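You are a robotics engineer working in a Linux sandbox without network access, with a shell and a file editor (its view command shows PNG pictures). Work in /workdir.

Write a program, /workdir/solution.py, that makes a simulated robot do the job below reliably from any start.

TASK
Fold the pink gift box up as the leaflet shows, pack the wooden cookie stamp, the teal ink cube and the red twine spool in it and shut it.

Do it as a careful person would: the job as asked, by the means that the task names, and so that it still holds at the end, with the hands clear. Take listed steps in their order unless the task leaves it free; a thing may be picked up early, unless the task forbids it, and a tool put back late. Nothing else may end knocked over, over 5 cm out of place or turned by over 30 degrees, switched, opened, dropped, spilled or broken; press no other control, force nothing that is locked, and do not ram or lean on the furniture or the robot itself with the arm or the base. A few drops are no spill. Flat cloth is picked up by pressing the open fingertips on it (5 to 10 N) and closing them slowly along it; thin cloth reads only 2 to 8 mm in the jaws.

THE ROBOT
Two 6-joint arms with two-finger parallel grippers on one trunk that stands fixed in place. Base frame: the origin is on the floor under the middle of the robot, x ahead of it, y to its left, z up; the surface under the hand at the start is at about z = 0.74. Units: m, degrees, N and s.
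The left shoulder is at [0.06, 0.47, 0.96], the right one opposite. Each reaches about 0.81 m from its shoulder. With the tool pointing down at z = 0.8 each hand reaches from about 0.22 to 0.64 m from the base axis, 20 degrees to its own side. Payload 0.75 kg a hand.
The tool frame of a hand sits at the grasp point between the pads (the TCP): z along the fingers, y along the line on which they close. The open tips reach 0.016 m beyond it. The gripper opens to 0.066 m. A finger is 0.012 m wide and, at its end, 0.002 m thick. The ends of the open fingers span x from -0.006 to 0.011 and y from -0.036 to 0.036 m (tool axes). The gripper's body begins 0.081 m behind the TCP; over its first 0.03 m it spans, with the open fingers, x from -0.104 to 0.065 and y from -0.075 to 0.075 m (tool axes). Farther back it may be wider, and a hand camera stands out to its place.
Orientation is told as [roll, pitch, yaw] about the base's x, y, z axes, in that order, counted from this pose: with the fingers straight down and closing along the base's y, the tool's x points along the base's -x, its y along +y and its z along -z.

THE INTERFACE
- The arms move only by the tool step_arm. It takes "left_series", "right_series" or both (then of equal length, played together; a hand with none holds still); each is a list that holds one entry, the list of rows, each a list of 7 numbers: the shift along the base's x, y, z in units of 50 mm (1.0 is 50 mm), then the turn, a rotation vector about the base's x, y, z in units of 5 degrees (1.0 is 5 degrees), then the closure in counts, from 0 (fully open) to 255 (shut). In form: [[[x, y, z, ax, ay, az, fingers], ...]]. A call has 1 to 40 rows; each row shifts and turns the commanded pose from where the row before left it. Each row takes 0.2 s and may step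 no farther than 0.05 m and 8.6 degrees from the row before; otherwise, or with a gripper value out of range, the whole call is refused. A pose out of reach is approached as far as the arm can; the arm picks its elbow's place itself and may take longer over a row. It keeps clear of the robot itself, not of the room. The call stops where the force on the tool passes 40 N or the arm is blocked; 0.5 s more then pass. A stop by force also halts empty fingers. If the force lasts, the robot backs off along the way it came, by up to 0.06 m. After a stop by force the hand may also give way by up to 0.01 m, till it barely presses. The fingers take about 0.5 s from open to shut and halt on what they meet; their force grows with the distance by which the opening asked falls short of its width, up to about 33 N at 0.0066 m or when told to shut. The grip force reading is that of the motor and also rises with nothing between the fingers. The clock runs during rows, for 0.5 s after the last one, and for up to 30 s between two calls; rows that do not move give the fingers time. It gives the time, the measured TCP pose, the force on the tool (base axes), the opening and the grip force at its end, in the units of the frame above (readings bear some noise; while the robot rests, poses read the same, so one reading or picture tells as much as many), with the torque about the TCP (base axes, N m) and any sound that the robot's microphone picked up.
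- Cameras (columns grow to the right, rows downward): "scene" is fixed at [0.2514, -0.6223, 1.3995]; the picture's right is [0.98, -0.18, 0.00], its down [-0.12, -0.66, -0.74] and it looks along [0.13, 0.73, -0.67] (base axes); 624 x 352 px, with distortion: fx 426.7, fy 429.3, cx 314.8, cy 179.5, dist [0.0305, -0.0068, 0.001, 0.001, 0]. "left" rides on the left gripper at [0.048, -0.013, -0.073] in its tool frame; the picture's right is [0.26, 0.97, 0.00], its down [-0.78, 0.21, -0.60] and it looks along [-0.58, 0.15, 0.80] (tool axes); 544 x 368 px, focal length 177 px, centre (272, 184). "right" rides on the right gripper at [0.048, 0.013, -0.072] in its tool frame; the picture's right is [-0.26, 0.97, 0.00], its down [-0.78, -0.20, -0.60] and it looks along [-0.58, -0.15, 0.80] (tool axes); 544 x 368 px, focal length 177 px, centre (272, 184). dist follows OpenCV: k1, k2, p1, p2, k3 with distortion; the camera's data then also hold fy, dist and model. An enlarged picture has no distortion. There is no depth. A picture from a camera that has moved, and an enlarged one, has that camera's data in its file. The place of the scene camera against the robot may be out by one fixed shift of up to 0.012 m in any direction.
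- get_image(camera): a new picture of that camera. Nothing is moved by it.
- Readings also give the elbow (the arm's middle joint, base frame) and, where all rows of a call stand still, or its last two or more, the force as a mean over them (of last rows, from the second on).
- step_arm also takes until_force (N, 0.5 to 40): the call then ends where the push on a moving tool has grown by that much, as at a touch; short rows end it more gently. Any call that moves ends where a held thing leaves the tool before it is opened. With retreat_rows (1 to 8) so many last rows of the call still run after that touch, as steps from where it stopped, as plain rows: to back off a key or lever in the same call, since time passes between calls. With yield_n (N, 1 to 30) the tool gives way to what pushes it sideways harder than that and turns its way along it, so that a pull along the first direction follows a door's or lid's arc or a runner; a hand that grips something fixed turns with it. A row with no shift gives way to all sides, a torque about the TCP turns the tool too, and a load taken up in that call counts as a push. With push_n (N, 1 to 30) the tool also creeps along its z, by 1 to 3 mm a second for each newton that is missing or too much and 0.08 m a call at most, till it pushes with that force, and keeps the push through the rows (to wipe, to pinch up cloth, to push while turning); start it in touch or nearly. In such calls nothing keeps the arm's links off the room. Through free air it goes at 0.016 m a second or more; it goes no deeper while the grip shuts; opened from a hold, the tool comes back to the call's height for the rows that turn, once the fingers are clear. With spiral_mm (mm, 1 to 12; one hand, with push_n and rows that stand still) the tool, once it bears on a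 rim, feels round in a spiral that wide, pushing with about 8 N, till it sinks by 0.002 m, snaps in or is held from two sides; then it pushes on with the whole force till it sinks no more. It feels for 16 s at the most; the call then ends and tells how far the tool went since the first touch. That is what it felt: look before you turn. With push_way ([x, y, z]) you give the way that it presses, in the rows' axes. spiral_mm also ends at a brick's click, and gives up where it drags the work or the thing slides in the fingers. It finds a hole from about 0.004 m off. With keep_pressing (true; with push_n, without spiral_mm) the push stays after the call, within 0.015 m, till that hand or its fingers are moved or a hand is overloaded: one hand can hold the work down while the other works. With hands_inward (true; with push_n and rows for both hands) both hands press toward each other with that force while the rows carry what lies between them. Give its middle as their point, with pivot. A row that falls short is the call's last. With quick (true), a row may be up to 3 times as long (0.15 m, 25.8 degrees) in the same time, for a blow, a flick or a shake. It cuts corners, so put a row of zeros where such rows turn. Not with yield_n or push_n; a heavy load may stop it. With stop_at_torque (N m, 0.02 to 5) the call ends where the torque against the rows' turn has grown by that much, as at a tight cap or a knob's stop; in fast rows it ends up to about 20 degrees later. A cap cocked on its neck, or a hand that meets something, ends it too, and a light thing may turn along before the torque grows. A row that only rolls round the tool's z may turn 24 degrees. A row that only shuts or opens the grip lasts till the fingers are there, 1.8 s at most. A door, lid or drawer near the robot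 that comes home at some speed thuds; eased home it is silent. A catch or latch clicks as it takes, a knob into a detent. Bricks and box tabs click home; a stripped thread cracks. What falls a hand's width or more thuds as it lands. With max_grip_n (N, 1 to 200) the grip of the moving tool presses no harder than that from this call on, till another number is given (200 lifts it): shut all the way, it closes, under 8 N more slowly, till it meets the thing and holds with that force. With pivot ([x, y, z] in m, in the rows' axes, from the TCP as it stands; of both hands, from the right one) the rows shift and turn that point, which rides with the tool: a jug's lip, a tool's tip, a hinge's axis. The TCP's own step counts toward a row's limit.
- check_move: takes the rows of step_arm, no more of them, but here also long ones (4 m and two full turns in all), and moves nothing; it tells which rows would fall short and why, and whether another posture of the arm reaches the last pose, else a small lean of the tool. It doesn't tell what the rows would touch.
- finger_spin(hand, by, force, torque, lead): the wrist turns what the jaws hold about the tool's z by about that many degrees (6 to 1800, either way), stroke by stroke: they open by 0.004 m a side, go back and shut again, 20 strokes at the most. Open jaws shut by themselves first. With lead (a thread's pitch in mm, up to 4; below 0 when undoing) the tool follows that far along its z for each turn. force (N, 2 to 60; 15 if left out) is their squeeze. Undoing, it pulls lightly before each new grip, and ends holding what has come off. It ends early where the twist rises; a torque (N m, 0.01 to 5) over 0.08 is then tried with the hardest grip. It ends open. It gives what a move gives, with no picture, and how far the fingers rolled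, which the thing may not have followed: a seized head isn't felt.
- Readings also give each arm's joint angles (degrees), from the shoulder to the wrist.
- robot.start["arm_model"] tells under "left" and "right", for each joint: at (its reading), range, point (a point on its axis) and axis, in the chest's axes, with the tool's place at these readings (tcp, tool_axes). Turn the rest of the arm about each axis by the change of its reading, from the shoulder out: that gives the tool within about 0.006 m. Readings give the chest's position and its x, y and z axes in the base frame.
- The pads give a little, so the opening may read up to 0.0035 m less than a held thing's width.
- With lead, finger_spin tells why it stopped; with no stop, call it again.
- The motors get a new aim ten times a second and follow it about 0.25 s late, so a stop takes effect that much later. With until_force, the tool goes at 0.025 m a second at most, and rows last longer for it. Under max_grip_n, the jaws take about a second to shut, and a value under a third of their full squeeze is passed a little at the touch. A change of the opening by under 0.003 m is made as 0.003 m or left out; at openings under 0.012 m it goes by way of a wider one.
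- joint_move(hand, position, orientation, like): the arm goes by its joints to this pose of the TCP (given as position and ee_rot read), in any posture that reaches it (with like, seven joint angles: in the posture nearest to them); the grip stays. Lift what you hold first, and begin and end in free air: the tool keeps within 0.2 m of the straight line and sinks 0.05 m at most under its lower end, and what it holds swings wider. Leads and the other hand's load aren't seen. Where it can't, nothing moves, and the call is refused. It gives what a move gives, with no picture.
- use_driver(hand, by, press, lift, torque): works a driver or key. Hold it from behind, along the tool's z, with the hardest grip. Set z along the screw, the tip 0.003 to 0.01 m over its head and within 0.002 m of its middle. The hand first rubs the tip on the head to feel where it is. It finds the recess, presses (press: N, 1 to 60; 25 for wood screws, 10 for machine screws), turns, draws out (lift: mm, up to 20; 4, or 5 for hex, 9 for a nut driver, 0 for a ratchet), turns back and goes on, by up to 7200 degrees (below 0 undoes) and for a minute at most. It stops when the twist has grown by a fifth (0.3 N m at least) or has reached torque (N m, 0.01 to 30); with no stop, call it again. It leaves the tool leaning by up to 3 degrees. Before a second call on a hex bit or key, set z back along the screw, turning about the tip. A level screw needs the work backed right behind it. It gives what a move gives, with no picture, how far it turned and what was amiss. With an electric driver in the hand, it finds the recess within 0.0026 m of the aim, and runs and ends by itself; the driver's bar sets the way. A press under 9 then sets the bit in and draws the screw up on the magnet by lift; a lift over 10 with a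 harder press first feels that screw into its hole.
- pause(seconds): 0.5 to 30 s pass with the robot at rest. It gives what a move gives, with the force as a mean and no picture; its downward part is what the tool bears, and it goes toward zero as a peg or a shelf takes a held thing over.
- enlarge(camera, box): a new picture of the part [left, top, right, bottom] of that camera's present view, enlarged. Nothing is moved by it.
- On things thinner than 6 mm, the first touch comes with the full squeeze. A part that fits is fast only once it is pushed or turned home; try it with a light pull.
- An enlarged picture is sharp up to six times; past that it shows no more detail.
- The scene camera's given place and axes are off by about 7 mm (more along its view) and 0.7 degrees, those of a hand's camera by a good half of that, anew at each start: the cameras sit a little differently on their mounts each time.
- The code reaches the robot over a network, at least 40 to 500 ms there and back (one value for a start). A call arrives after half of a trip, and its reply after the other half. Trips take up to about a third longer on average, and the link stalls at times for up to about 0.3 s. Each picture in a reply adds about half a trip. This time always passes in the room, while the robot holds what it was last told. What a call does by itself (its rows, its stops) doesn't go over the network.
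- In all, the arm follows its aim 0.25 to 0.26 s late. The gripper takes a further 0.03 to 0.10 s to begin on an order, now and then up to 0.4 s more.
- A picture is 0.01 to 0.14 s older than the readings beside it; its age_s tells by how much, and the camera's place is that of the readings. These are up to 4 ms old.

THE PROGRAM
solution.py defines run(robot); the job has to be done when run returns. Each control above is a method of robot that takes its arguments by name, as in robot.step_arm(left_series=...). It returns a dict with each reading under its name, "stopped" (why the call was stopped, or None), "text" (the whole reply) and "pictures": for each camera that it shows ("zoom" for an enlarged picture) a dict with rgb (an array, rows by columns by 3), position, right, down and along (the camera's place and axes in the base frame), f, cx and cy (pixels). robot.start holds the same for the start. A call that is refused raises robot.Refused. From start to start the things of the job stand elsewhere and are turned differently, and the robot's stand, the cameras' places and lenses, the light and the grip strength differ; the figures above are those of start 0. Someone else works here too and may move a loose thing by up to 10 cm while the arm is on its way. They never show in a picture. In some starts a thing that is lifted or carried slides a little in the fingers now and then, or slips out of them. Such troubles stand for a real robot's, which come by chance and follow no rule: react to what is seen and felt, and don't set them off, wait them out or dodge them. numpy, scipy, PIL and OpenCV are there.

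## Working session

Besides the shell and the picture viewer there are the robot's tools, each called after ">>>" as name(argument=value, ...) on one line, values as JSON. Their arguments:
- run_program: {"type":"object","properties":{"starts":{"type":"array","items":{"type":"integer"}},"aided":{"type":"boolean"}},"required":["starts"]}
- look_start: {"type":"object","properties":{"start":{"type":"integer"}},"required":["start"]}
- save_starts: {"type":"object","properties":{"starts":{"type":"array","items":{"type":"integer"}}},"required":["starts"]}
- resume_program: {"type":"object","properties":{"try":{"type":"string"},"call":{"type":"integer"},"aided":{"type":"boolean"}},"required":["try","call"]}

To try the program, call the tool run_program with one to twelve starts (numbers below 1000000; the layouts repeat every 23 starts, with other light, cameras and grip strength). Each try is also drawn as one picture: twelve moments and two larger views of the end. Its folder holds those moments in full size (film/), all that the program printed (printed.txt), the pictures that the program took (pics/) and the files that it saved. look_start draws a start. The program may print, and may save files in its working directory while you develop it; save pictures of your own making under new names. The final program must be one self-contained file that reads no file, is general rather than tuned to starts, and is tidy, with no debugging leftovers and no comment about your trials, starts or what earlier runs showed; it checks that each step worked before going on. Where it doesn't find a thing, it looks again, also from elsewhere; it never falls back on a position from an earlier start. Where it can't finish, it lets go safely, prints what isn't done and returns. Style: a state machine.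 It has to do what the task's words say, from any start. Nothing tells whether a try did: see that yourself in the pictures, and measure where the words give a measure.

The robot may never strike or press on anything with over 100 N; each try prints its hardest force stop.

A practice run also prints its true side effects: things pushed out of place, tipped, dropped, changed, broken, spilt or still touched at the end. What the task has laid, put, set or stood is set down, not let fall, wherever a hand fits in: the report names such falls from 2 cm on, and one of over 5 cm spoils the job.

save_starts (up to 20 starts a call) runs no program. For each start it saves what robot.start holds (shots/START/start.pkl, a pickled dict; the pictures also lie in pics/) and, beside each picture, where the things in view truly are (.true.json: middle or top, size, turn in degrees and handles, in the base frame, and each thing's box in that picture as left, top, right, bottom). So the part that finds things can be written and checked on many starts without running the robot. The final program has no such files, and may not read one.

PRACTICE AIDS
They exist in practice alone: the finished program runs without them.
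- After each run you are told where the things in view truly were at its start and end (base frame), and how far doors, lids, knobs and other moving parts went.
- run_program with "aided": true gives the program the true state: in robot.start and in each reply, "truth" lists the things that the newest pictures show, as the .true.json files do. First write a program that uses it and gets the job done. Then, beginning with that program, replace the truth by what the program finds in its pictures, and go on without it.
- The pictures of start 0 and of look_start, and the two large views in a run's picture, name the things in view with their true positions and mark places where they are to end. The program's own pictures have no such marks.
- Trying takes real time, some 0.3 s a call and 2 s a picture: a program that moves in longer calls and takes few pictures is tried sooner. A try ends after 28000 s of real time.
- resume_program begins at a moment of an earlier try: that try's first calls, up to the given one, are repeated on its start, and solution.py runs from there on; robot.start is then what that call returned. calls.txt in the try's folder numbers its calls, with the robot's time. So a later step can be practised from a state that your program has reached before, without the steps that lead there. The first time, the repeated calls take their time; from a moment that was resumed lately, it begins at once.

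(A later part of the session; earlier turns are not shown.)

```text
truly, at the start (base frame, m): pink gift box middle [0.297, 0.128, 0.741], turned -98.0 degrees; wooden cookie stamp middle [0.381, -0.301, 0.753], turned 43.0 degrees; pink gift box inside top [0.301, 0.127, 0.743], turned -98.0 degrees; teal ink cube middle [0.329, -0.246, 0.753], turned 43.0 degrees; red twine spool middle [0.278, -0.192, 0.753], turned 43.0 degrees; pink gift box back wall middle [0.387, 0.115, 0.741], turned to -0.0 degrees (shut 90.0, open 0.0); pink gift box right back ear middle [0.37, 0.0, 0.741], turned to 0.0 degrees (shut 90.0, open 0.0); pink gift box right outer wall middle [0.28, 0.004, 0.741], turned to -0.0 degrees (shut 90.0, open 0.0); narrow kit tray middle [0.329, -0.246, 0.745], turned 43.0 degrees; pink gift box right wall top middle [0.275, -0.031, 0.741], turned to 0.0 degrees (shut 90.0, open 0.0); pink gift box lid middle [0.475, 0.103, 0.741], turned to -0.0 degrees (shut 90.0, open 0.0); pink gift box right lid wing middle [0.461, -0.002, 0.741], turned to 0.0 degrees (shut 90.0, open 0.0); pink gift box front wall middle [0.208, 0.14, 0.741], turned to 0.0 degrees (shut 90.0, open 0.0); pink gift box right inner wall middle [0.27, -0.065, 0.741], turned to 0.0 degrees (shut 90.0, open 0.0); pink gift box left back ear middle [0.402, 0.23, 0.741], turned to 0.0 degrees (shut 90.0, open 0.0); pink gift box left outer wall middle [0.315, 0.251, 0.741], turned to -0.0 degrees (shut 90.0, open 0.0)
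truly, at the end (base frame, m): pink gift box right wall top middle [0.373, 0.312, 0.805], turned to 85.1 degrees (shut 90.0, open 0.0); pink gift box right outer wall middle [0.373, 0.316, 0.773], turned to 89.6 degrees (shut 90.0, open 0.0); pink gift box right lid wing middle [0.37, 0.299, 0.779], turned to 103.3 degrees (shut 90.0, open 0.0); narrow kit tray middle [0.329, -0.246, 0.745], turned 43.0 degrees; pink gift box lid middle [0.361, 0.223, 0.802], turned to 91.5 degrees (shut 90.0, open 0.0); pink gift box back wall middle [0.304, 0.23, 0.773], turned to 90.8 degrees (shut 90.0, open 0.0); pink gift box front wall middle [0.421, 0.216, 0.773], turned to 89.3 degrees (shut 90.0, open 0.0); pink gift box left wall top middle [0.351, 0.133, 0.804], turned to 92.8 degrees (shut 90.0, open 0.0); pink gift box left inner wall middle [0.352, 0.137, 0.773], turned to 86.6 degrees (shut 90.0, open 0.0)
truly, parts that move: pink gift box back wall turns from 90 (shut) to 0 (open) degrees: -0 at the start, -0 to 91.2 on the way, 90.8 at the end; pink gift box right back ear turns from 90 (shut) to 0 (open) degrees: 0 at the start, -1.8 to 154.5 on the way, 89.5 at the end; pink gift box right outer wall turns from 90 (shut) to 0 (open) degrees: -0 at the start, -0 to 90.5 on the way, 89.6 at the end; pink gift box right wall top turns from 90 (shut) to 0 (open) degrees: 0 at the start, -0.3 to 99.8 on the way, 85.1 at the end; pink gift box lid turns from 90 (shut) to 0 (open) degrees: -0 at the start, -2.2 to 91.5 on the way, 91.5 at the end; pink gift box right lid wing turns from 90 (shut) to 0 (open) degrees: 0 at the start, -0.2 to 172 on the way, 103.3 at the end; pink gift box front wall turns from 90 (shut) to 0 (open) degrees: 0 at the start, 0 to 154.1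 on the way, 89.3 at the end; pink gift box right inner wall turns from 90 (shut) to 0 (open) degrees: 0 at the start, 0 to 112.6 on the way, 94.3 at the end
The box is packed and shut.

start 117: the program ran to its end; ended at 1449 s after 756 calls; force stops 0; side effects: none; picture: runs/098_start117/film.png
truly, at the start (base frame, m): pink gift box middle [0.321, 0.235, 0.741], turned -66.0 degrees; wooden cookie stamp middle [0.287, -0.069, 0.753], turned -177.0 degrees; pink gift box inside top [0.325, 0.236, 0.743], turned -66.0 degrees; teal ink cube middle [0.29, -0.143, 0.753], turned -177.0 degrees; red twine spool middle [0.293, -0.218, 0.753], turned -177.0 degrees; narrow kit tray middle [0.29, -0.143, 0.745], turned -177.0 degrees; pink gift box right inner wall middle [0.4, 0.057, 0.741], turned to 0.0 degrees (shut 90.0, open 0.0); pink gift box right wall top middle [0.386, 0.088, 0.741], turned to 0.0 degrees (shut 90.0, open 0.0); pink gift box right front ear middle [0.287, 0.092, 0.741], turned to -0.0 degrees (shut 90.0, open 0.0); pink gift box right outer wall middle [0.372, 0.12, 0.741], turned to -0.0 degrees (shut 90.0, open 0.0); pink gift box back wall middle [0.404, 0.271, 0.741], turned to -0.0 degrees (shut 90.0, open 0.0); pink gift box front wall middle [0.239, 0.198, 0.741], turned to 0.0 degrees (shut 90.0, open 0.0); pink gift box right back ear middle [0.45, 0.164, 0.741], turned to 0.0 degrees (shut 90.0, open 0.0); pink gift box left outer wall middle [0.271, 0.349, 0.741], turned to -0.0 degrees (shut 90.0, open 0.0); pink gift box left back ear middle [0.356, 0.377, 0.741], turned to 0.0 degrees (shut 90.0, open 0.0); pink gift box lid middle [0.486, 0.307, 0.741], turned to -0.0 degrees (shut 90.0, open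 0.0)
truly, at the end (base frame, m): pink gift box right wall top middle [0.355, 0.319, 0.805], turned to 81.4 degrees (shut 90.0, open 0.0); pink gift box right lid wing middle [0.352, 0.305, 0.779], turned to 103.2 degrees (shut 90.0, open 0.0); pink gift box right outer wall middle [0.355, 0.322, 0.773], turned to 89.6 degrees (shut 90.0, open 0.0); pink gift box right inner wall middle [0.354, 0.315, 0.775], turned to 97.8 degrees (shut 90.0, open 0.0); pink gift box lid middle [0.343, 0.229, 0.802], turned to 91.5 degrees (shut 90.0, open 0.0); pink gift box back wall middle [0.286, 0.236, 0.773], turned to 90.8 degrees (shut 90.0, open 0.0); narrow kit tray middle [0.29, -0.144, 0.745], turned -178.0 degrees; pink gift box front wall middle [0.403, 0.222, 0.773], turned to 89.4 degrees (shut 90.0, open 0.0); pink gift box left wall top middle [0.333, 0.14, 0.805], turned to 82.0 degrees (shut 90.0, open 0.0); pink gift box left inner wall middle [0.334, 0.143, 0.774], turned to 97.2 degrees (shut 90.0, open 0.0); pink gift box left outer wall middle [0.333, 0.136, 0.773], turned to 89.6 degrees (shut 90.0, open 0.0)
truly, parts that move: pink gift box right inner wall turns from 90 (shut) to 0 (open) degrees: 0 at the start, 0 to 99.3 on the way, 97.8 at the end; pink gift box right wall top turns from 90 (shut) to 0 (open) degrees: 0 at the start, -0.3 to 99.2 on the way, 81.4 at the end; pink gift box right front ear turns from 90 (shut) to 0 (open) degrees: -0 at the start, -53.2 to 149.5 on the way, 89.5 at the end; pink gift box right outer wall turns from 90 (shut) to 0 (open) degrees: -0 at the start, -0 to 90.4 on the way, 89.6 at the end; pink gift box back wall turns from 90 (shut) to 0 (open) degrees: -0 at the start, -0 to 91.2 on the way, 90.8 at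 the end; pink gift box front wall turns from 90 (shut) to 0 (open) degrees: 0 at the start, 0 to 154.9 on the way, 89.4 at the end; pink gift box right back ear turns from 90 (shut) to 0 (open) degrees: 0 at the start, -1.6 to 152.6 on the way, 89.5 at the end; pink gift box left outer wall turns from 90 (shut) to 0 (open) degrees: -0 at the start, -0 to 90.5 on the way, 89.6 at the end
The box is packed and shut.

start 118: the program ran to its end; ended at 1423 s after 783 calls; force stops 0; side effects: none; picture: runs/098_start118/film.png
truly, at the start (base frame, m): pink gift box middle [0.38, 0.262, 0.741], turned -89.0 degrees; wooden cookie stamp middle [0.455, -0.079, 0.753], turned 164.0 degrees; pink gift box inside top [0.384, 0.262, 0.743], turned -89.0 degrees; teal ink cube middle [0.434, -0.15, 0.753], turned 164.0 degrees; red twine spool middle [0.413, -0.222, 0.753], turned 164.0 degrees; narrow kit tray middle [0.434, -0.15, 0.745], turned 164.0 degrees; pink gift box right outer wall middle [0.382, 0.137, 0.741], turned to -0.0 degrees (shut 90.0, open 0.0); pink gift box right wall top middle [0.382, 0.102, 0.741], turned to 0.0 degrees (shut 90.0, open 0.0); pink gift box right front ear middle [0.293, 0.145, 0.741], turned to -0.0 degrees (shut 90.0, open 0.0); pink gift box right back ear middle [0.471, 0.148, 0.741], turned to 0.0 degrees (shut 90.0, open 0.0); pink gift box front wall middle [0.29, 0.261, 0.741], turned to 0.0 degrees (shut 90.0, open 0.0); pink gift box right inner wall middle [0.383, 0.068, 0.741], turned to 0.0 degrees (shut 90.0, open 0.0); pink gift box back wall middle [0.47, 0.264, 0.741], turned to -0.0 degrees (shut 90.0, open 0.0); pink gift box right lid wing middle [0.562, 0.16, 0.741], turned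 to 0.0 degrees (shut 90.0, open 0.0); pink gift box left outer wall middle [0.378, 0.387, 0.741], turned to -0.0 degrees (shut 90.0, open 0.0); pink gift box lid middle [0.559, 0.265, 0.741], turned to -0.0 degrees (shut 90.0, open 0.0)
truly, at the end (base frame, m): pink gift box middle [0.367, 0.219, 0.741], turned 82.0 degrees; pink gift box right wall top middle [0.38, 0.308, 0.805], turned to 80.7 degrees (shut 90.0, open 0.0); pink gift box right outer wall middle [0.381, 0.312, 0.773], turned to 89.6 degrees (shut 90.0, open 0.0); pink gift box right inner wall middle [0.38, 0.305, 0.775], turned to 98.6 degrees (shut 90.0, open 0.0); pink gift box lid middle [0.367, 0.219, 0.802], turned to 91.4 degrees (shut 90.0, open 0.0); pink gift box back wall middle [0.309, 0.227, 0.773], turned to 90.9 degrees (shut 90.0, open 0.0); pink gift box front wall middle [0.426, 0.211, 0.773], turned to 89.4 degrees (shut 90.0, open 0.0); narrow kit tray middle [0.434, -0.151, 0.745], turned 163.0 degrees; pink gift box left wall top middle [0.355, 0.13, 0.805], turned to 80.8 degrees (shut 90.0, open 0.0); pink gift box left inner wall middle [0.355, 0.133, 0.775], turned to 98.5 degrees (shut 90.0, open 0.0); pink gift box left outer wall middle [0.354, 0.126, 0.773], turned to 89.6 degrees (shut 90.0, open 0.0)
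truly, parts that move: pink gift box right outer wall turns from 90 (shut) to 0 (open) degrees: -0 at the start, -0.3 to 90.5 on the way, 89.6 at the end; pink gift box right wall top turns from 90 (shut) to 0 (open) degrees: 0 at the start, -0.2 to 99.7 on the way, 80.7 at the end; pink gift box right front ear turns from 90 (shut) to 0 (open) degrees: -0 at the start, -48.3 to 142.1 on the way, 89.5 at the end; pink gift box right back ear turns from 90 (shut) to 0 (open) degrees: 0 at the start, -4 to 154.3 on the way, 89.5 at the end; pink gift box front wall turns from 90 (shut) to 0 (open) degrees: 0 at the start, 0 to 153.5 on the way, 89.4 at the end; pink gift box right inner wall turns from 90 (shut) to 0 (open) degrees: 0 at the start, 0 to 109.2 on the way, 98.6 at the end; pink gift box back wall turns from 90 (shut) to 0 (open) degrees: -0 at the start, -0 to 91.2 on the way, 90.9 at the end; pink gift box right lid wing turns from 90 (shut) to 0 (open) degrees: 0 at the start, 0 to 172 on the way, 103.3 at the end
The box is packed and shut.

start 119: the program ran to its end; ended at 1514 s after 777 calls; force stops 0; side effects: none; picture: runs/098_start119/film.png
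truly, at the start (base frame, m): pink gift box middle [0.305, 0.045, 0.741], turned -90.0 degrees; wooden cookie stamp middle [0.425, -0.234, 0.753], turned 170.0 degrees; pink gift box inside top [0.309, 0.045, 0.743], turned -90.0 degrees; teal ink cube middle [0.413, -0.308, 0.753], turned 170.0 degrees; red twine spool middle [0.4, -0.382, 0.753], turned 170.0 degrees; pink gift box back wall middle [0.395, 0.045, 0.741], turned to -0.0 degrees (shut 90.0, open 0.0); pink gift box right back ear middle [0.394, -0.072, 0.741], turned to 0.0 degrees (shut 90.0, open 0.0); pink gift box right outer wall middle [0.305, -0.08, 0.741], turned to -0.0 degrees (shut 90.0, open 0.0); pink gift box lid middle [0.484, 0.044, 0.741], turned to -0.0 degrees (shut 90.0, open 0.0); pink gift box left back ear middle [0.394, 0.161, 0.741], turned to 0.0 degrees (shut 90.0, open 0.0); pink gift box front wall middle [0.214, 0.045, 0.741], turned to 0.0 degrees (shut 90.0, open 0.0); narrow kit tray middle [0.413, -0.308, 0.745], turned 170.0 degrees; pink gift box left outer wall middle [0.305, 0.17, 0.741], turned to -0.0 degrees (shut 90.0, open 0.0); pink gift box right wall top middle [0.304, -0.115, 0.741], turned to 0.0 degrees (shut 90.0, open 0.0); pink gift box right lid wing middle [0.485, -0.061, 0.741], turned to 0.0 degrees (shut 90.0, open 0.0); pink gift box right front ear middle [0.215, -0.071, 0.741], turned to -0.0 degrees (shut 90.0, open 0.0)
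truly, at the end (base frame, m): pink gift box middle [0.37, 0.216, 0.741], turned 81.0 degrees; pink gift box right wall top middle [0.385, 0.305, 0.805], turned to 80.6 degrees (shut 90.0, open 0.0); pink gift box right outer wall middle [0.385, 0.308, 0.773], turned to 89.6 degrees (shut 90.0, open 0.0); pink gift box right inner wall middle [0.384, 0.301, 0.775], turned to 98.7 degrees (shut 90.0, open 0.0); pink gift box lid middle [0.37, 0.216, 0.802], turned to 91.4 degrees (shut 90.0, open 0.0); narrow kit tray middle [0.413, -0.309, 0.745], turned 170.0 degrees; pink gift box back wall middle [0.313, 0.225, 0.773], turned to 90.9 degrees (shut 90.0, open 0.0); pink gift box front wall middle [0.429, 0.206, 0.773], turned to 89.4 degrees (shut 90.0, open 0.0); pink gift box left wall top middle [0.356, 0.127, 0.805], turned to 80.3 degrees (shut 90.0, open 0.0); pink gift box left outer wall middle [0.356, 0.123, 0.773], turned to 89.6 degrees (shut 90.0, open 0.0)
truly, parts that move: pink gift box back wall turns from 90 (shut) to 0 (open) degrees: -0 at the start, -0 to 91.2 on the way, 90.9 at the end; pink gift box right back ear turns from 90 (shut) to 0 (open) degrees: 0 at the start, -0.6 to 160.3 on the way, 89.5 at the end; pink gift box right outer wall turns from 90 (shut) to 0 (open) degrees: -0 at the start, -0.5 to 90.4 on the way, 89.6 at the end; pink gift box lid turns from 90 (shut) to 0 (open) degrees: -0 at the start, -0.1 to 91.4 on the way, 91.4 at the end; pink gift box left back ear turns from 90 (shut) to 0 (open) degrees: 0 at the start, -0.7 to 159.7 on the way, 89.5 at the end; pink gift box front wall turns from 90 (shut) to 0 (open) degrees: 0 at the start, 0 to 152.9 on the way, 89.4 at the end; pink gift box left outer wall turns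 from 90 (shut) to 0 (open) degrees: -0 at the start, -4.8 to 91.2 on the way, 89.6 at the end; pink gift box right wall top turns from 90 (shut) to 0 (open) degrees: 0 at the start, -0.3 to 99.6 on the way, 80.6 at the end
The box is packed and shut.

start 120: the program ran to its end; ended at 1631 s after 753 calls; force stops 0; side effects: none; picture: runs/098_start120/film.png
truly, at the start (base frame, m): pink gift box middle [0.431, 0.27, 0.741], turned -88.0 degrees; wooden cookie stamp middle [0.358, -0.082, 0.753], turned -109.0 degrees; pink gift box inside top [0.435, 0.27, 0.743], turned -88.0 degrees; teal ink cube middle [0.429, -0.106, 0.753], turned -109.0 degrees; red twine spool middle [0.5, -0.13, 0.753], turned -109.0 degrees; narrow kit tray middle [0.429, -0.106, 0.745], turned -109.0 degrees; pink gift box right inner wall middle [0.438, 0.076, 0.741], turned to 0.0 degrees (shut 90.0, open 0.0); pink gift box right front ear middle [0.346, 0.15, 0.741], turned to -0.0 degrees (shut 90.0, open 0.0); pink gift box front wall middle [0.341, 0.266, 0.741], turned to 0.0 degrees (shut 90.0, open 0.0); pink gift box right wall top middle [0.437, 0.11, 0.741], turned to 0.0 degrees (shut 90.0, open 0.0); pink gift box right outer wall middle [0.436, 0.145, 0.741], turned to -0.0 degrees (shut 90.0, open 0.0); pink gift box right back ear middle [0.524, 0.157, 0.741], turned to 0.0 degrees (shut 90.0, open 0.0); pink gift box left front ear middle [0.337, 0.382, 0.741], turned to -0.0 degrees (shut 90.0, open 0.0); pink gift box back wall middle [0.522, 0.273, 0.741], turned to -0.0 degrees (shut 90.0, open 0.0); pink gift box left outer wall middle [0.426, 0.395, 0.741], turned to -0.0 degrees (shut 90.0, open 0.0); pink gift box left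 wall top middle [0.425, 0.429, 0.741], turned to 0.0 degrees (shut 90.0, open 0.0)
truly, at the end (base frame, m): pink gift box right wall top middle [0.364, 0.31, 0.805], turned to 81.5 degrees (shut 90.0, open 0.0); pink gift box right lid wing middle [0.361, 0.297, 0.779], turned to 103.3 degrees (shut 90.0, open 0.0); pink gift box right outer wall middle [0.364, 0.313, 0.773], turned to 89.6 degrees (shut 90.0, open 0.0); pink gift box right inner wall middle [0.363, 0.306, 0.775], turned to 97.8 degrees (shut 90.0, open 0.0); pink gift box lid middle [0.352, 0.221, 0.802], turned to 91.5 degrees (shut 90.0, open 0.0); pink gift box back wall middle [0.294, 0.228, 0.773], turned to 90.8 degrees (shut 90.0, open 0.0); pink gift box front wall middle [0.411, 0.213, 0.773], turned to 89.4 degrees (shut 90.0, open 0.0); pink gift box left wall top middle [0.341, 0.131, 0.805], turned to 80.8 degrees (shut 90.0, open 0.0); narrow kit tray middle [0.428, -0.106, 0.745], turned -109.0 degrees; pink gift box left inner wall middle [0.341, 0.135, 0.775], turned to 98.4 degrees (shut 90.0, open 0.0); pink gift box left outer wall middle [0.34, 0.128, 0.773], turned to 89.6 degrees (shut 90.0, open 0.0)
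truly, parts that move: pink gift box right inner wall turns from 90 (shut) to 0 (open) degrees: 0 at the start, 0 to 106.8 on the way, 97.8 at the end; pink gift box right front ear turns from 90 (shut) to 0 (open) degrees: -0 at the start, -51.7 to 144.3 on the way, 89.5 at the end; pink gift box front wall turns from 90 (shut) to 0 (open) degrees: 0 at the start, 0 to 154.4 on the way, 89.4 at the end; pink gift box right wall top turns from 90 (shut) to 0 (open) degrees: 0 at the start, -0.3 to 99.7 on the way, 81.5 at the end; pink gift box right outer wall turns from 90 (shut) to 0 (open) degrees: -0 at the start, -0.1 to 90.5 on the way, 89.6 at the end; pink gift box right back ear turns from 90 (shut) to 0 (open) degrees: 0 at the start, -2.5 to 149.2 on the way, 89.5 at the end; pink gift box left front ear turns from 90 (shut) to 0 (open) degrees: -0 at the start, -51.7 to 137.9 on the way, 89.5 at the end; pink gift box back wall turns from 90 (shut) to 0 (open) degrees: -0 at the start, -0 to 91.2 on the way, 90.8 at the end
The box is packed and shut.

start 121: the program ran to its end; ended at 1694 s after 788 calls; force stops 0; side effects: none; picture: runs/098_start121/film.png
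truly, at the start (base frame, m): pink gift box middle [0.39, 0.233, 0.741], turned -65.0 degrees; wooden cookie stamp middle [0.623, -0.14, 0.753], turned 97.0 degrees; pink gift box inside top [0.394, 0.234, 0.743], turned -65.0 degrees; teal ink cube middle [0.548, -0.15, 0.753], turned 97.0 degrees; red twine spool middle [0.474, -0.159, 0.753], turned 97.0 degrees; pink gift box front wall middle [0.308, 0.195, 0.741], turned to 0.0 degrees (shut 90.0, open 0.0); pink gift box right front ear middle [0.358, 0.09, 0.741], turned to -0.0 degrees (shut 90.0, open 0.0); pink gift box back wall middle [0.473, 0.27, 0.741], turned to -0.0 degrees (shut 90.0, open 0.0); pink gift box right outer wall middle [0.442, 0.119, 0.741], turned to -0.0 degrees (shut 90.0, open 0.0); pink gift box left front ear middle [0.261, 0.301, 0.741], turned to -0.0 degrees (shut 90.0, open 0.0); pink gift box left outer wall middle [0.339, 0.346, 0.741], turned to -0.0 degrees (shut 90.0, open 0.0); pink gift box right wall top middle [0.457, 0.087, 0.741], turned to 0.0 degrees (shut 90.0, open 0.0); pink gift box left wall top middle [0.324, 0.378, 0.741], turned to 0.0 degrees (shut 90.0, open 0.0); pink gift box right back ear middle [0.52, 0.164, 0.741], turned to 0.0 degrees (shut 90.0, open 0.0); narrow kit tray middle [0.548, -0.15, 0.745], turned 97.0 degrees; pink gift box right inner wall middle [0.471, 0.056, 0.741], turned to 0.0 degrees (shut 90.0, open 0.0)
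truly, at the end (base frame, m): pink gift box right wall top middle [0.372, 0.318, 0.805], turned to 80.7 degrees (shut 90.0, open 0.0); pink gift box right lid wing middle [0.369, 0.304, 0.779], turned to 103.3 degrees (shut 90.0, open 0.0); pink gift box right outer wall middle [0.372, 0.321, 0.773], turned to 89.6 degrees (shut 90.0, open 0.0); pink gift box right inner wall middle [0.371, 0.314, 0.775], turned to 98.6 degrees (shut 90.0, open 0.0); pink gift box lid middle [0.361, 0.228, 0.802], turned to 91.5 degrees (shut 90.0, open 0.0); pink gift box back wall middle [0.303, 0.235, 0.773], turned to 90.8 degrees (shut 90.0, open 0.0); pink gift box tuck flap middle [0.417, 0.222, 0.772], turned to 88.1 degrees (shut 90.0, open 0.0); pink gift box front wall middle [0.42, 0.221, 0.773], turned to 89.4 degrees (shut 90.0, open 0.0); pink gift box left wall top middle [0.351, 0.139, 0.805], turned to 80.4 degrees (shut 90.0, open 0.0); pink gift box left inner wall middle [0.351, 0.142, 0.775], turned to 98.8 degrees (shut 90.0, open 0.0); narrow kit tray middle [0.548, -0.15, 0.745], turned 97.0 degrees
truly, parts that move: pink gift box front wall turns from 90 (shut) to 0 (open) degrees: 0 at the start, 0 to 154.6 on the way, 89.4 at the end; pink gift box right front ear turns from 90 (shut) to 0 (open) degrees: -0 at the start, -52.2 to 147.7 on the way, 89.5 at the end; pink gift box back wall turns from 90 (shut) to 0 (open) degrees: -0 at the start, -0 to 91.2 on the way, 90.8 at the end; pink gift box right outer wall turns from 90 (shut) to 0 (open) degrees: -0 at the start, -2.5 to 90.4 on the way, 89.6 at the end; pink gift box left front ear turns from 90 (shut) to 0 (open) degrees: -0 at the start, -52.2 to 139.2 on the way, 89.5 at the end; pink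 gift box left outer wall turns from 90 (shut) to 0 (open) degrees: -0 at the start, -4.2 to 90.9 on the way, 89.6 at the end; pink gift box right wall top turns from 90 (shut) to 0 (open) degrees: 0 at the start, -0.2 to 99.7 on the way, 80.7 at the end; pink gift box left wall top turns from 90 (shut) to 0 (open) degrees: 0 at the start, -0.7 to 98.7 on the way, 80.4 at the end
The box is packed and shut.

start 122: the program ran to its end; ended at 1494 s after 736 calls; force stops 0; side effects: none; picture: runs/098_start122/film.png
truly, at the start (base frame, m): pink gift box middle [0.352, 0.222, 0.741], turned -101.0 degrees; wooden cookie stamp middle [0.494, -0.067, 0.753], turned 164.0 degrees; pink gift box inside top [0.356, 0.221, 0.743], turned -101.0 degrees; teal ink cube middle [0.473, -0.139, 0.753], turned 164.0 degrees; red twine spool middle [0.452, -0.211, 0.753], turned 164.0 degrees; narrow kit tray middle [0.473, -0.139, 0.745], turned 164.0 degrees; pink gift box right inner wall middle [0.314, 0.032, 0.741], turned to 0.0 degrees (shut 90.0, open 0.0); pink gift box right wall top middle [0.32, 0.066, 0.741], turned to 0.0 degrees (shut 90.0, open 0.0); pink gift box right back ear middle [0.417, 0.091, 0.741], turned to 0.0 degrees (shut 90.0, open 0.0); pink gift box right outer wall middle [0.327, 0.1, 0.741], turned to -0.0 degrees (shut 90.0, open 0.0); pink gift box right lid wing middle [0.508, 0.083, 0.741], turned to 0.0 degrees (shut 90.0, open 0.0); pink gift box right front ear middle [0.242, 0.126, 0.741], turned to -0.0 degrees (shut 90.0, open 0.0); pink gift box front wall middle [0.264, 0.24, 0.741], turned to 0.0 degrees (shut 90.0, open 0.0); pink gift box back wall middle [0.441, 0.204, 0.741], turned to -0.0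 degrees (shut 90.0, open 0.0); pink gift box left front ear middle [0.288, 0.354, 0.741], turned to -0.0 degrees (shut 90.0, open 0.0); pink gift box left outer wall middle [0.377, 0.345, 0.741], turned to -0.0 degrees (shut 90.0, open 0.0)
truly, at the end (base frame, m): pink gift box right wall top middle [0.383, 0.305, 0.805], turned to 80.5 degrees (shut 90.0, open 0.0); pink gift box right lid wing middle [0.38, 0.292, 0.779], turned to 103.3 degrees (shut 90.0, open 0.0); pink gift box right outer wall middle [0.384, 0.308, 0.773], turned to 89.6 degrees (shut 90.0, open 0.0); pink gift box right inner wall middle [0.383, 0.301, 0.775], turned to 98.7 degrees (shut 90.0, open 0.0); pink gift box lid middle [0.367, 0.216, 0.802], turned to 91.5 degrees (shut 90.0, open 0.0); pink gift box back wall middle [0.31, 0.226, 0.773], turned to 90.8 degrees (shut 90.0, open 0.0); pink gift box front wall middle [0.426, 0.206, 0.773], turned to 89.3 degrees (shut 90.0, open 0.0); pink gift box left wall top middle [0.352, 0.127, 0.805], turned to 80.5 degrees (shut 90.0, open 0.0); narrow kit tray middle [0.472, -0.139, 0.745], turned 164.0 degrees; pink gift box left inner wall middle [0.353, 0.131, 0.775], turned to 98.8 degrees (shut 90.0, open 0.0); pink gift box left outer wall middle [0.352, 0.124, 0.773], turned to 89.6 degrees (shut 90.0, open 0.0)
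truly, parts that move: pink gift box right inner wall turns from 90 (shut) to 0 (open) degrees: 0 at the start, 0 to 102.9 on the way, 98.7 at the end; pink gift box right wall top turns from 90 (shut) to 0 (open) degrees: 0 at the start, -0.3 to 99.7 on the way, 80.5 at the end; pink gift box right back ear turns from 90 (shut) to 0 (open) degrees: 0 at the start, -0.2 to 156.6 on the way, 89.5 at the end; pink gift box right outer wall turns from 90 (shut) to 0 (open) degrees: -0 at the start, -0.6 to 90.4 on the way, 89.6 at the end; pink gift box right lid wing turns from 90 (shut) to 0 (open) degrees: 0 at the start, 0 to 172 on the way, 103.3 at the end; pink gift box right front ear turns from 90 (shut) to 0 (open) degrees: -0 at the start, -48.3 to 143.9 on the way, 89.5 at the end; pink gift box front wall turns from 90 (shut) to 0 (open) degrees: 0 at the start, 0 to 153.5 on the way, 89.3 at the end; pink gift box back wall turns from 90 (shut) to 0 (open) degrees: -0 at the start, -0 to 91.2 on the way, 90.8 at the end
The box is packed and shut.

start 123: the program ran to its end; ended at 2111 s after 859 calls; force stops 0; side effects: none; picture: runs/098_start123/film.png
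truly, at the start (base frame, m): pink gift box middle [0.331, -0.007, 0.741], turned -65.0 degrees; wooden cookie stamp middle [0.293, -0.263, 0.753], turned -124.0 degrees; pink gift box inside top [0.334, -0.005, 0.743], turned -65.0 degrees; teal ink cube middle [0.356, -0.305, 0.753], turned -124.0 degrees; red twine spool middle [0.418, -0.346, 0.753], turned -124.0 degrees; pink gift box front wall middle [0.249, -0.045, 0.741], turned to 0.0 degrees (shut 90.0, open 0.0); narrow kit tray middle [0.356, -0.305, 0.745], turned -124.0 degrees; pink gift box left front ear middle [0.201, 0.061, 0.741], turned to -0.0 degrees (shut 90.0, open 0.0); pink gift box left outer wall middle [0.278, 0.107, 0.741], turned to -0.0 degrees (shut 90.0, open 0.0); pink gift box right front ear middle [0.299, -0.149, 0.741], turned to -0.0 degrees (shut 90.0, open 0.0); pink gift box back wall middle [0.413, 0.032, 0.741], turned to -0.0 degrees (shut 90.0, open 0.0); pink gift box right outer wall middle [0.383, -0.12, 0.741], turned to -0.0 degrees (shut 90.0, open 0.0); pink gift box left wall top middle [0.263, 0.138, 0.741], turned to 0.0 degrees (shut 90.0, open 0.0); pink gift box left back ear middle [0.362, 0.136, 0.741], turned to 0.0 degrees (shut 90.0, open 0.0); pink gift box right wall top middle [0.398, -0.151, 0.741], turned to 0.0 degrees (shut 90.0, open 0.0); pink gift box right back ear middle [0.46, -0.074, 0.741], turned to 0.0 degrees (shut 90.0, open 0.0)
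truly, at the end (base frame, m): pink gift box middle [0.353, 0.221, 0.741], turned 82.0 degrees; wooden cookie stamp middle [0.293, -0.263, 0.753], turned -124.0 degrees; pink gift box inside top [0.349, 0.222, 0.743], turned 82.0 degrees; teal ink cube middle [0.324, 0.195, 0.752], turned 172.0 degrees; red twine spool middle [0.328, 0.252, 0.752], turned 171.0 degrees; pink gift box right lid wing middle [0.31, 0.334, 0.863], turned to 0.3 degrees (shut 90.0, open 0.0); pink gift box tuck flap middle [0.295, 0.229, 0.947], turned to 0.9 degrees (shut 90.0, open 0.0); pink gift box lid middle [0.295, 0.229, 0.862], turned to 0.1 degrees (shut 90.0, open 0.0); pink gift box right wall top middle [0.366, 0.31, 0.804], turned to 92.9 degrees (shut 90.0, open 0.0); pink gift box right back ear middle [0.334, 0.315, 0.772], turned to 89.5 degrees (shut 90.0, open 0.0); pink gift box right outer wall middle [0.367, 0.314, 0.773], turned to 89.6 degrees (shut 90.0, open 0.0); pink gift box right inner wall middle [0.365, 0.307, 0.773], turned to 86.4 degrees (shut 90.0, open 0.0); narrow kit tray middle [0.356, -0.305, 0.745], turned -124.0 degrees; pink gift box back wall middle [0.295, 0.229, 0.773], turned to 90.0 degrees (shut 90.0, open 0.0); pink gift box left lid wing middle [0.279, 0.125, 0.863], turned to -2.7 degrees (shut 90.0, open 0.0); pink gift box front wall middle [0.412, 0.213, 0.773], turned to 89.4 degrees (shut 90.0, open 0.0)
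truly, parts that move: pink gift box front wall turns from 90 (shut) to 0 (open) degrees: 0 at the start, 0 to 154 on the way, 89.4 at the end; pink gift box left front ear turns from 90 (shut) to 0 (open) degrees: -0 at the start, -50.4 to 140.3 on the way, 89.5 at the end; pink gift box left outer wall turns from 90 (shut) to 0 (open) degrees: -0 at the start, -1.6 to 90.5 on the way, 89.6 at the end; pink gift box right front ear turns from 90 (shut) to 0 (open) degrees: -0 at the start, -50.4 to 148.4 on the way, 89.5 at the end; pink gift box back wall turns from 90 (shut) to 0 (open) degrees: -0 at the start, -0 to 90 on the way, 90 at the end; pink gift box right outer wall turns from 90 (shut) to 0 (open) degrees: -0 at the start, -0 to 90.4 on the way, 89.6 at the end; pink gift box left wall top turns from 90 (shut) to 0 (open) degrees: 0 at the start, 0 to 99.2 on the way, 80.5 at the end; pink gift box left back ear turns from 90 (shut) to 0 (open) degrees: 0 at the start, -1.3 to 162 on the way, 89.5 at the end
find_items: the wooden cookie stamp is not to be seen
crease_wing: the box is not where it was
next_item: the wooden cookie stamp is not to be seen
Not done: packing the wooden cookie stamp, shutting the lid. The step fetch_item did not work.

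start 124: the program ran to its end; ended at 1566 s after 726 calls; force stops 0; side effects: none; picture: runs/098_start124/film.png
truly, at the start (base frame, m): pink gift box middle [0.387, 0.175, 0.741], turned -71.0 degrees; wooden cookie stamp middle [0.571, -0.324, 0.753], turned 14.0 degrees; pink gift box inside top [0.391, 0.177, 0.743], turned -71.0 degrees; teal ink cube middle [0.553, -0.251, 0.753], turned 14.0 degrees; red twine spool middle [0.534, -0.178, 0.753], turned 14.0 degrees; pink gift box right inner wall middle [0.45, -0.008, 0.741], turned to 0.0 degrees (shut 90.0, open 0.0); narrow kit tray middle [0.553, -0.251, 0.745], turned 14.0 degrees; pink gift box right wall top middle [0.439, 0.024, 0.741], turned to 0.0 degrees (shut 90.0, open 0.0); pink gift box right front ear middle [0.341, 0.036, 0.741], turned to -0.0 degrees (shut 90.0, open 0.0); pink gift box right outer wall middle [0.428, 0.057, 0.741], turned to -0.0 degrees (shut 90.0, open 0.0); pink gift box front wall middle [0.302, 0.146, 0.741], turned to 0.0 degrees (shut 90.0, open 0.0); pink gift box right back ear middle [0.509, 0.094, 0.741], turned to 0.0 degrees (shut 90.0, open 0.0); pink gift box left front ear middle [0.265, 0.256, 0.741], turned to -0.0 degrees (shut 90.0, open 0.0); pink gift box back wall middle [0.473, 0.205, 0.741], turned to -0.0 degrees (shut 90.0, open 0.0); pink gift box left outer wall middle [0.346, 0.293, 0.741], turned to -0.0 degrees (shut 90.0, open 0.0); pink gift box left wall top middle [0.335, 0.326, 0.741], turned to 0.0 degrees (shut 90.0, open 0.0)
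truly, at the end (base frame, m): pink gift box right wall top middle [0.378, 0.312, 0.805], turned to 81.8 degrees (shut 90.0, open 0.0); pink gift box right lid wing middle [0.378, 0.299, 0.789], turned to 103.3 degrees (shut 90.0, open 0.0); pink gift box right outer wall middle [0.378, 0.316, 0.773], turned to 89.6 degrees (shut 90.0, open 0.0); pink gift box right inner wall middle [0.377, 0.309, 0.774], turned to 97.5 degrees (shut 90.0, open 0.0); pink gift box lid middle [0.362, 0.224, 0.811], turned to 82.0 degrees (shut 90.0, open 0.0); pink gift box back wall middle [0.305, 0.233, 0.773], turned to 91.2 degrees (shut 90.0, open 0.0); pink gift box tuck flap middle [0.417, 0.214, 0.79], turned to 96.7 degrees (shut 90.0, open 0.0); pink gift box front wall middle [0.421, 0.213, 0.773], turned to 89.4 degrees (shut 90.0, open 0.0); pink gift box left wall top middle [0.347, 0.135, 0.805], turned to 83.6 degrees (shut 90.0, open 0.0); pink gift box left outer wall middle [0.346, 0.131, 0.773], turned to 89.6 degrees (shut 90.0, open 0.0); narrow kit tray middle [0.553, -0.252, 0.745], turned 14.0 degrees
truly, parts that move: pink gift box right inner wall turns from 90 (shut) to 0 (open) degrees: 0 at the start, 0 to 99.1 on the way, 97.5 at the end; pink gift box right wall top turns from 90 (shut) to 0 (open) degrees: 0 at the start, -0.2 to 99.7 on the way, 81.8 at the end; pink gift box right front ear turns from 90 (shut) to 0 (open) degrees: -0 at the start, -57.5 to 149.8 on the way, 89.5 at the end; pink gift box right outer wall turns from 90 (shut) to 0 (open) degrees: -0 at the start, -0 to 90.4 on the way, 89.6 at the end; pink gift box front wall turns from 90 (shut) to 0 (open) degrees: 0 at the start, 0 to 156.1 on the way, 89.4 at the end; pink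 gift box right back ear turns from 90 (shut) to 0 (open) degrees: 0 at the start, -2.9 to 153 on the way, 89.5 at the end; pink gift box left front ear turns from 90 (shut) to 0 (open) degrees: -0 at the start, -57.5 to 145.6 on the way, 89.5 at the end; pink gift box back wall turns from 90 (shut) to 0 (open) degrees: -0 at the start, -0 to 92.3 on the way, 91.2 at the end
The box is packed and shut.
```

```bash
cd /workdir
tail -42 runs/098_start124/calls.txt | tr '\n' ';'; echo; tail -36 runs/098_start122/calls.txt | tr '\n' ';'; echo; ls runs/098_start124/pics/*.png | tail -8; python3 - <<'E'
import cv2,glob,numpy as np
fs=sorted(glob.glob('/workdir/runs/098_start124/pics/*.png'))[-5:]
ims=[cv2.imread(f) for f in fs]
f=cv2.imread('/workdir/runs/098_start124/film.png'); ims.append(cv2.resize(f[730:980,220:590],(544,368),interpolation=cv2.INTER_CUBIC))
cv2.imwrite('/workdir/tmp/a.png',cv2.resize(np.vstack([np.hstack(ims[:3]),np.hstack(ims[3:])]),None,fx=.9,fy=.9))
E
```

```text
685 1474.5 s step_arm;686 1475.7 s step_arm;687 1476.8 s step_arm;688 1482.3 s step_arm;689 1488.7 s step_arm;690 1490.1 s step_arm;691 1491.4 s step_arm;692 1492.8 s step_arm;693 1496.0 s step_arm;694 1499.5 s step_arm;695 1500.7 s pause;696 1501.0 s get_image;697 1509.1 s step_arm;698 1510.7 s step_arm;699 1512.4 s step_arm;700 1513.6 s step_arm;701 1514.8 s step_arm;702 1516.2 s step_arm;703 1518.6 s step_arm;704 1520.0 s step_arm;705 1523.2 s step_arm;706 1524.2 s step_arm;707 1526.3 s step_arm;708 1528.3 s step_arm;709 1530.6 s step_arm;710 1532.6 s step_arm;711 1533.7 s step_arm;712 1534.7 s step_arm;713 1535.9 s step_arm;714 1537.3 s step_arm;715 1541.1 s pause;716 1542.4 s step_arm;717 1546.2 s pause;718 1547.6 s step_arm;719 1549.6 s step_arm;720 1551.5 s step_arm;721 1553.2 s joint_move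;722 1556.2 s step_arm;723 1559.3 s step_arm;724 1560.6 s pause;725 1560.9 s get_image;726 1565.9 s step_arm;
701 1426.6 s pause;702 1426.8 s get_image;703 1436.5 s step_arm;704 1437.6 s step_arm;705 1439.1 s step_arm;706 1440.2 s step_arm;707 1441.3 s step_arm;708 1442.4 s step_arm;709 1443.9 s step_arm;710 1445.0 s step_arm;711 1446.1 s step_arm;712 1447.0 s step_arm;713 1449.5 s step_arm;714 1450.8 s step_arm;715 1454.0 s step_arm;716 1454.9 s step_arm;717 1456.8 s step_arm;718 1459.0 s step_arm;719 1460.9 s step_arm;720 1462.7 s step_arm;721 1463.9 s step_arm;722 1464.8 s step_arm;723 1465.9 s step_arm;724 1467.3 s step_arm;725 1471.0 s pause;726 1472.3 s step_arm;727 1476.0 s pause;728 1477.3 s step_arm;729 1479.2 s step_arm;730 1480.7 s step_arm;731 1482.3 s joint_move;732 1485.0 s step_arm;733 1487.6 s step_arm;734 1488.8 s pause;735 1489.0 s get_image;736 1493.4 s step_arm;
runs/098_start124/pics/681_left.png
runs/098_start124/pics/684_left.png
runs/098_start124/pics/691_right.png
runs/098_start124/pics/699_left.png
runs/098_start124/pics/722_left.png
runs/098_start124/pics/740_right.png
runs/098_start124/pics/756_left.png
runs/098_start124/pics/786_left.png
```

View /workdir/tmp/a.png

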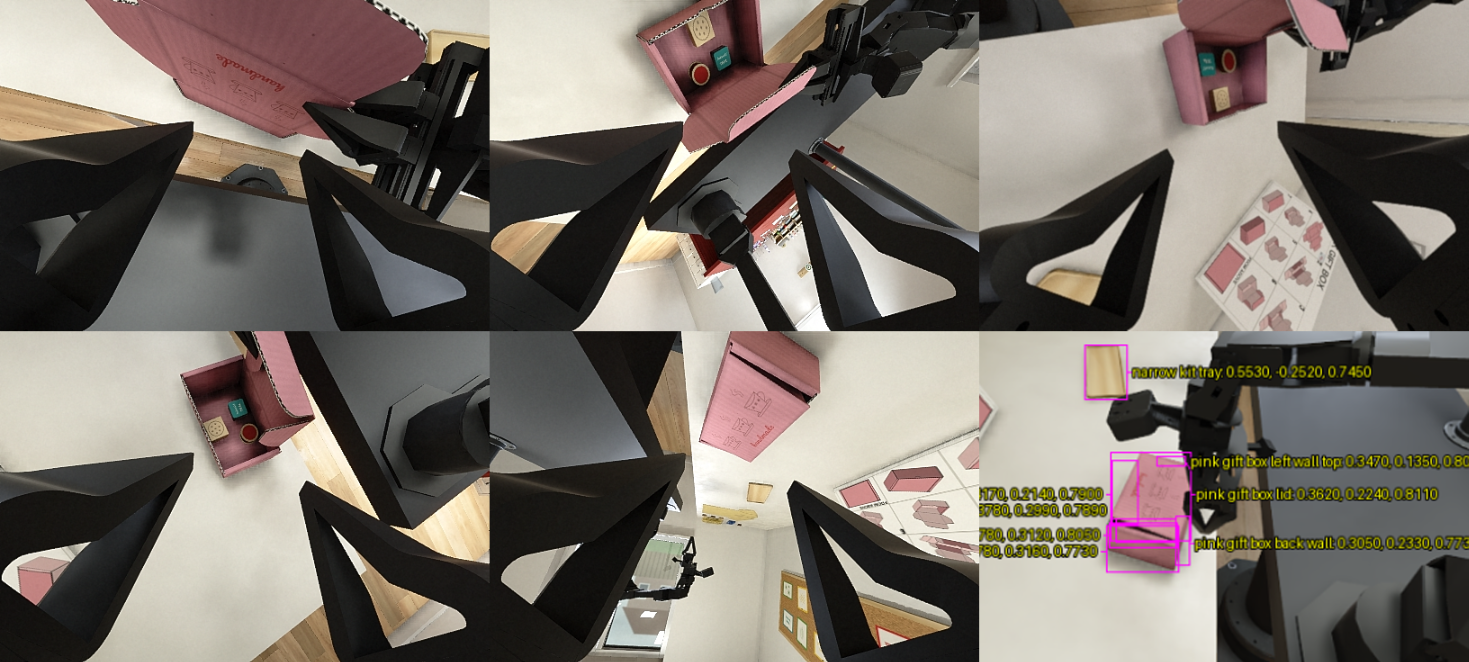

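```bash
cd /workdir && python3 - <<'E'
import cv2,glob,numpy as np
d='/workdir/runs/098_start124/pics/'
def crop(f,x,y,r=70): 
    im=cv2.copyMakeBorder(cv2.imread(d+f),r,r,r,r,0); return cv2.resize(im[y:y+2*r,x:x+2*r],(420,420),interpolation=cv2.INTER_CUBIC)
a=np.hstack([crop('722_left.png',235,55),crop('740_right.png',260,75),crop('756_left.png',268,100)])
cv2.imwrite('/workdir/tmp/a.png',np.clip(255*(a/255.)**.7,0,255).astype(np.uint8))
E
grep -n "ITEMS\|ITEM_HEIGHT" src/d_witems.py | head; sed -n 1,22p src/d_witems.py; ls runs/098_start124/pics/*.png | tail -22 | xargs -n1 basename | tr '\n' ' '
```

```text
13:ITEMS = (Item("teal ink cube", 34, 34, (0.19, 0.40), (27, 29), 22),
16:ITEM_HEIGHT = 0.019
21:    return (ITEM_HEIGHT, item.width * MM) if place[2, 3] > TABLE + 0.029 else (item.width * MM, ITEM_HEIGHT)
79:            skirt = np.clip(eye[:2] * ITEM_HEIGHT / (eye[2] + ITEM_HEIGHT) / MM, -30, 30) * (item.size == item.width)
107:    corners = np.array([turn(Z, angle) @ [radius, 0, s * (ITEM_HEIGHT / 2 - MM)]
109:    lift = TABLE + 0.001 + (item.width * MM if edgewise else ITEM_HEIGHT) / 2 - middle[2]
143:    top = TABLE + 0.002 + (item.width * MM if edgewise else ITEM_HEIGHT)
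# Seeing the items

class Item(NamedTuple):
    """A thing to pack: its width and that of its top's colour (mm), that hue, and its spot and the hand's lean in the box."""
    name: str
    width: int
    size: int
    hue: tuple
    spot: tuple
    lean: float


ITEMS = (Item("teal ink cube", 34, 34, (0.19, 0.40), (27, 29), 22),
         Item("red twine spool", 38, 28, (0.67, 0.175), (27, -28), 22),
         Item("wooden cookie stamp", 40, 40, (0.385, 0.345), (-20, 0), 4))
ITEM_HEIGHT = 0.019


def bulk(item, place):
    """For an item with its top at a place, the width at which it is gripped and its height; it may stand on its edge."""
    return (ITEM_HEIGHT, item.width * MM) if place[2, 3] > TABLE + 0.029 else (item.width * MM, ITEM_HEIGHT)

544_right.png 547_right.png 567_left.png 570_left.png 588_left.png 594_right.png 597_right.png 613_left.png 616_left.png 635_left.png 640_right.png 643_right.png 662_left.png 665_left.png 681_left.png 684_left.png 691_right.png 699_left.png 722_left.png 740_right.png 756_left.png 786_left.png 
```

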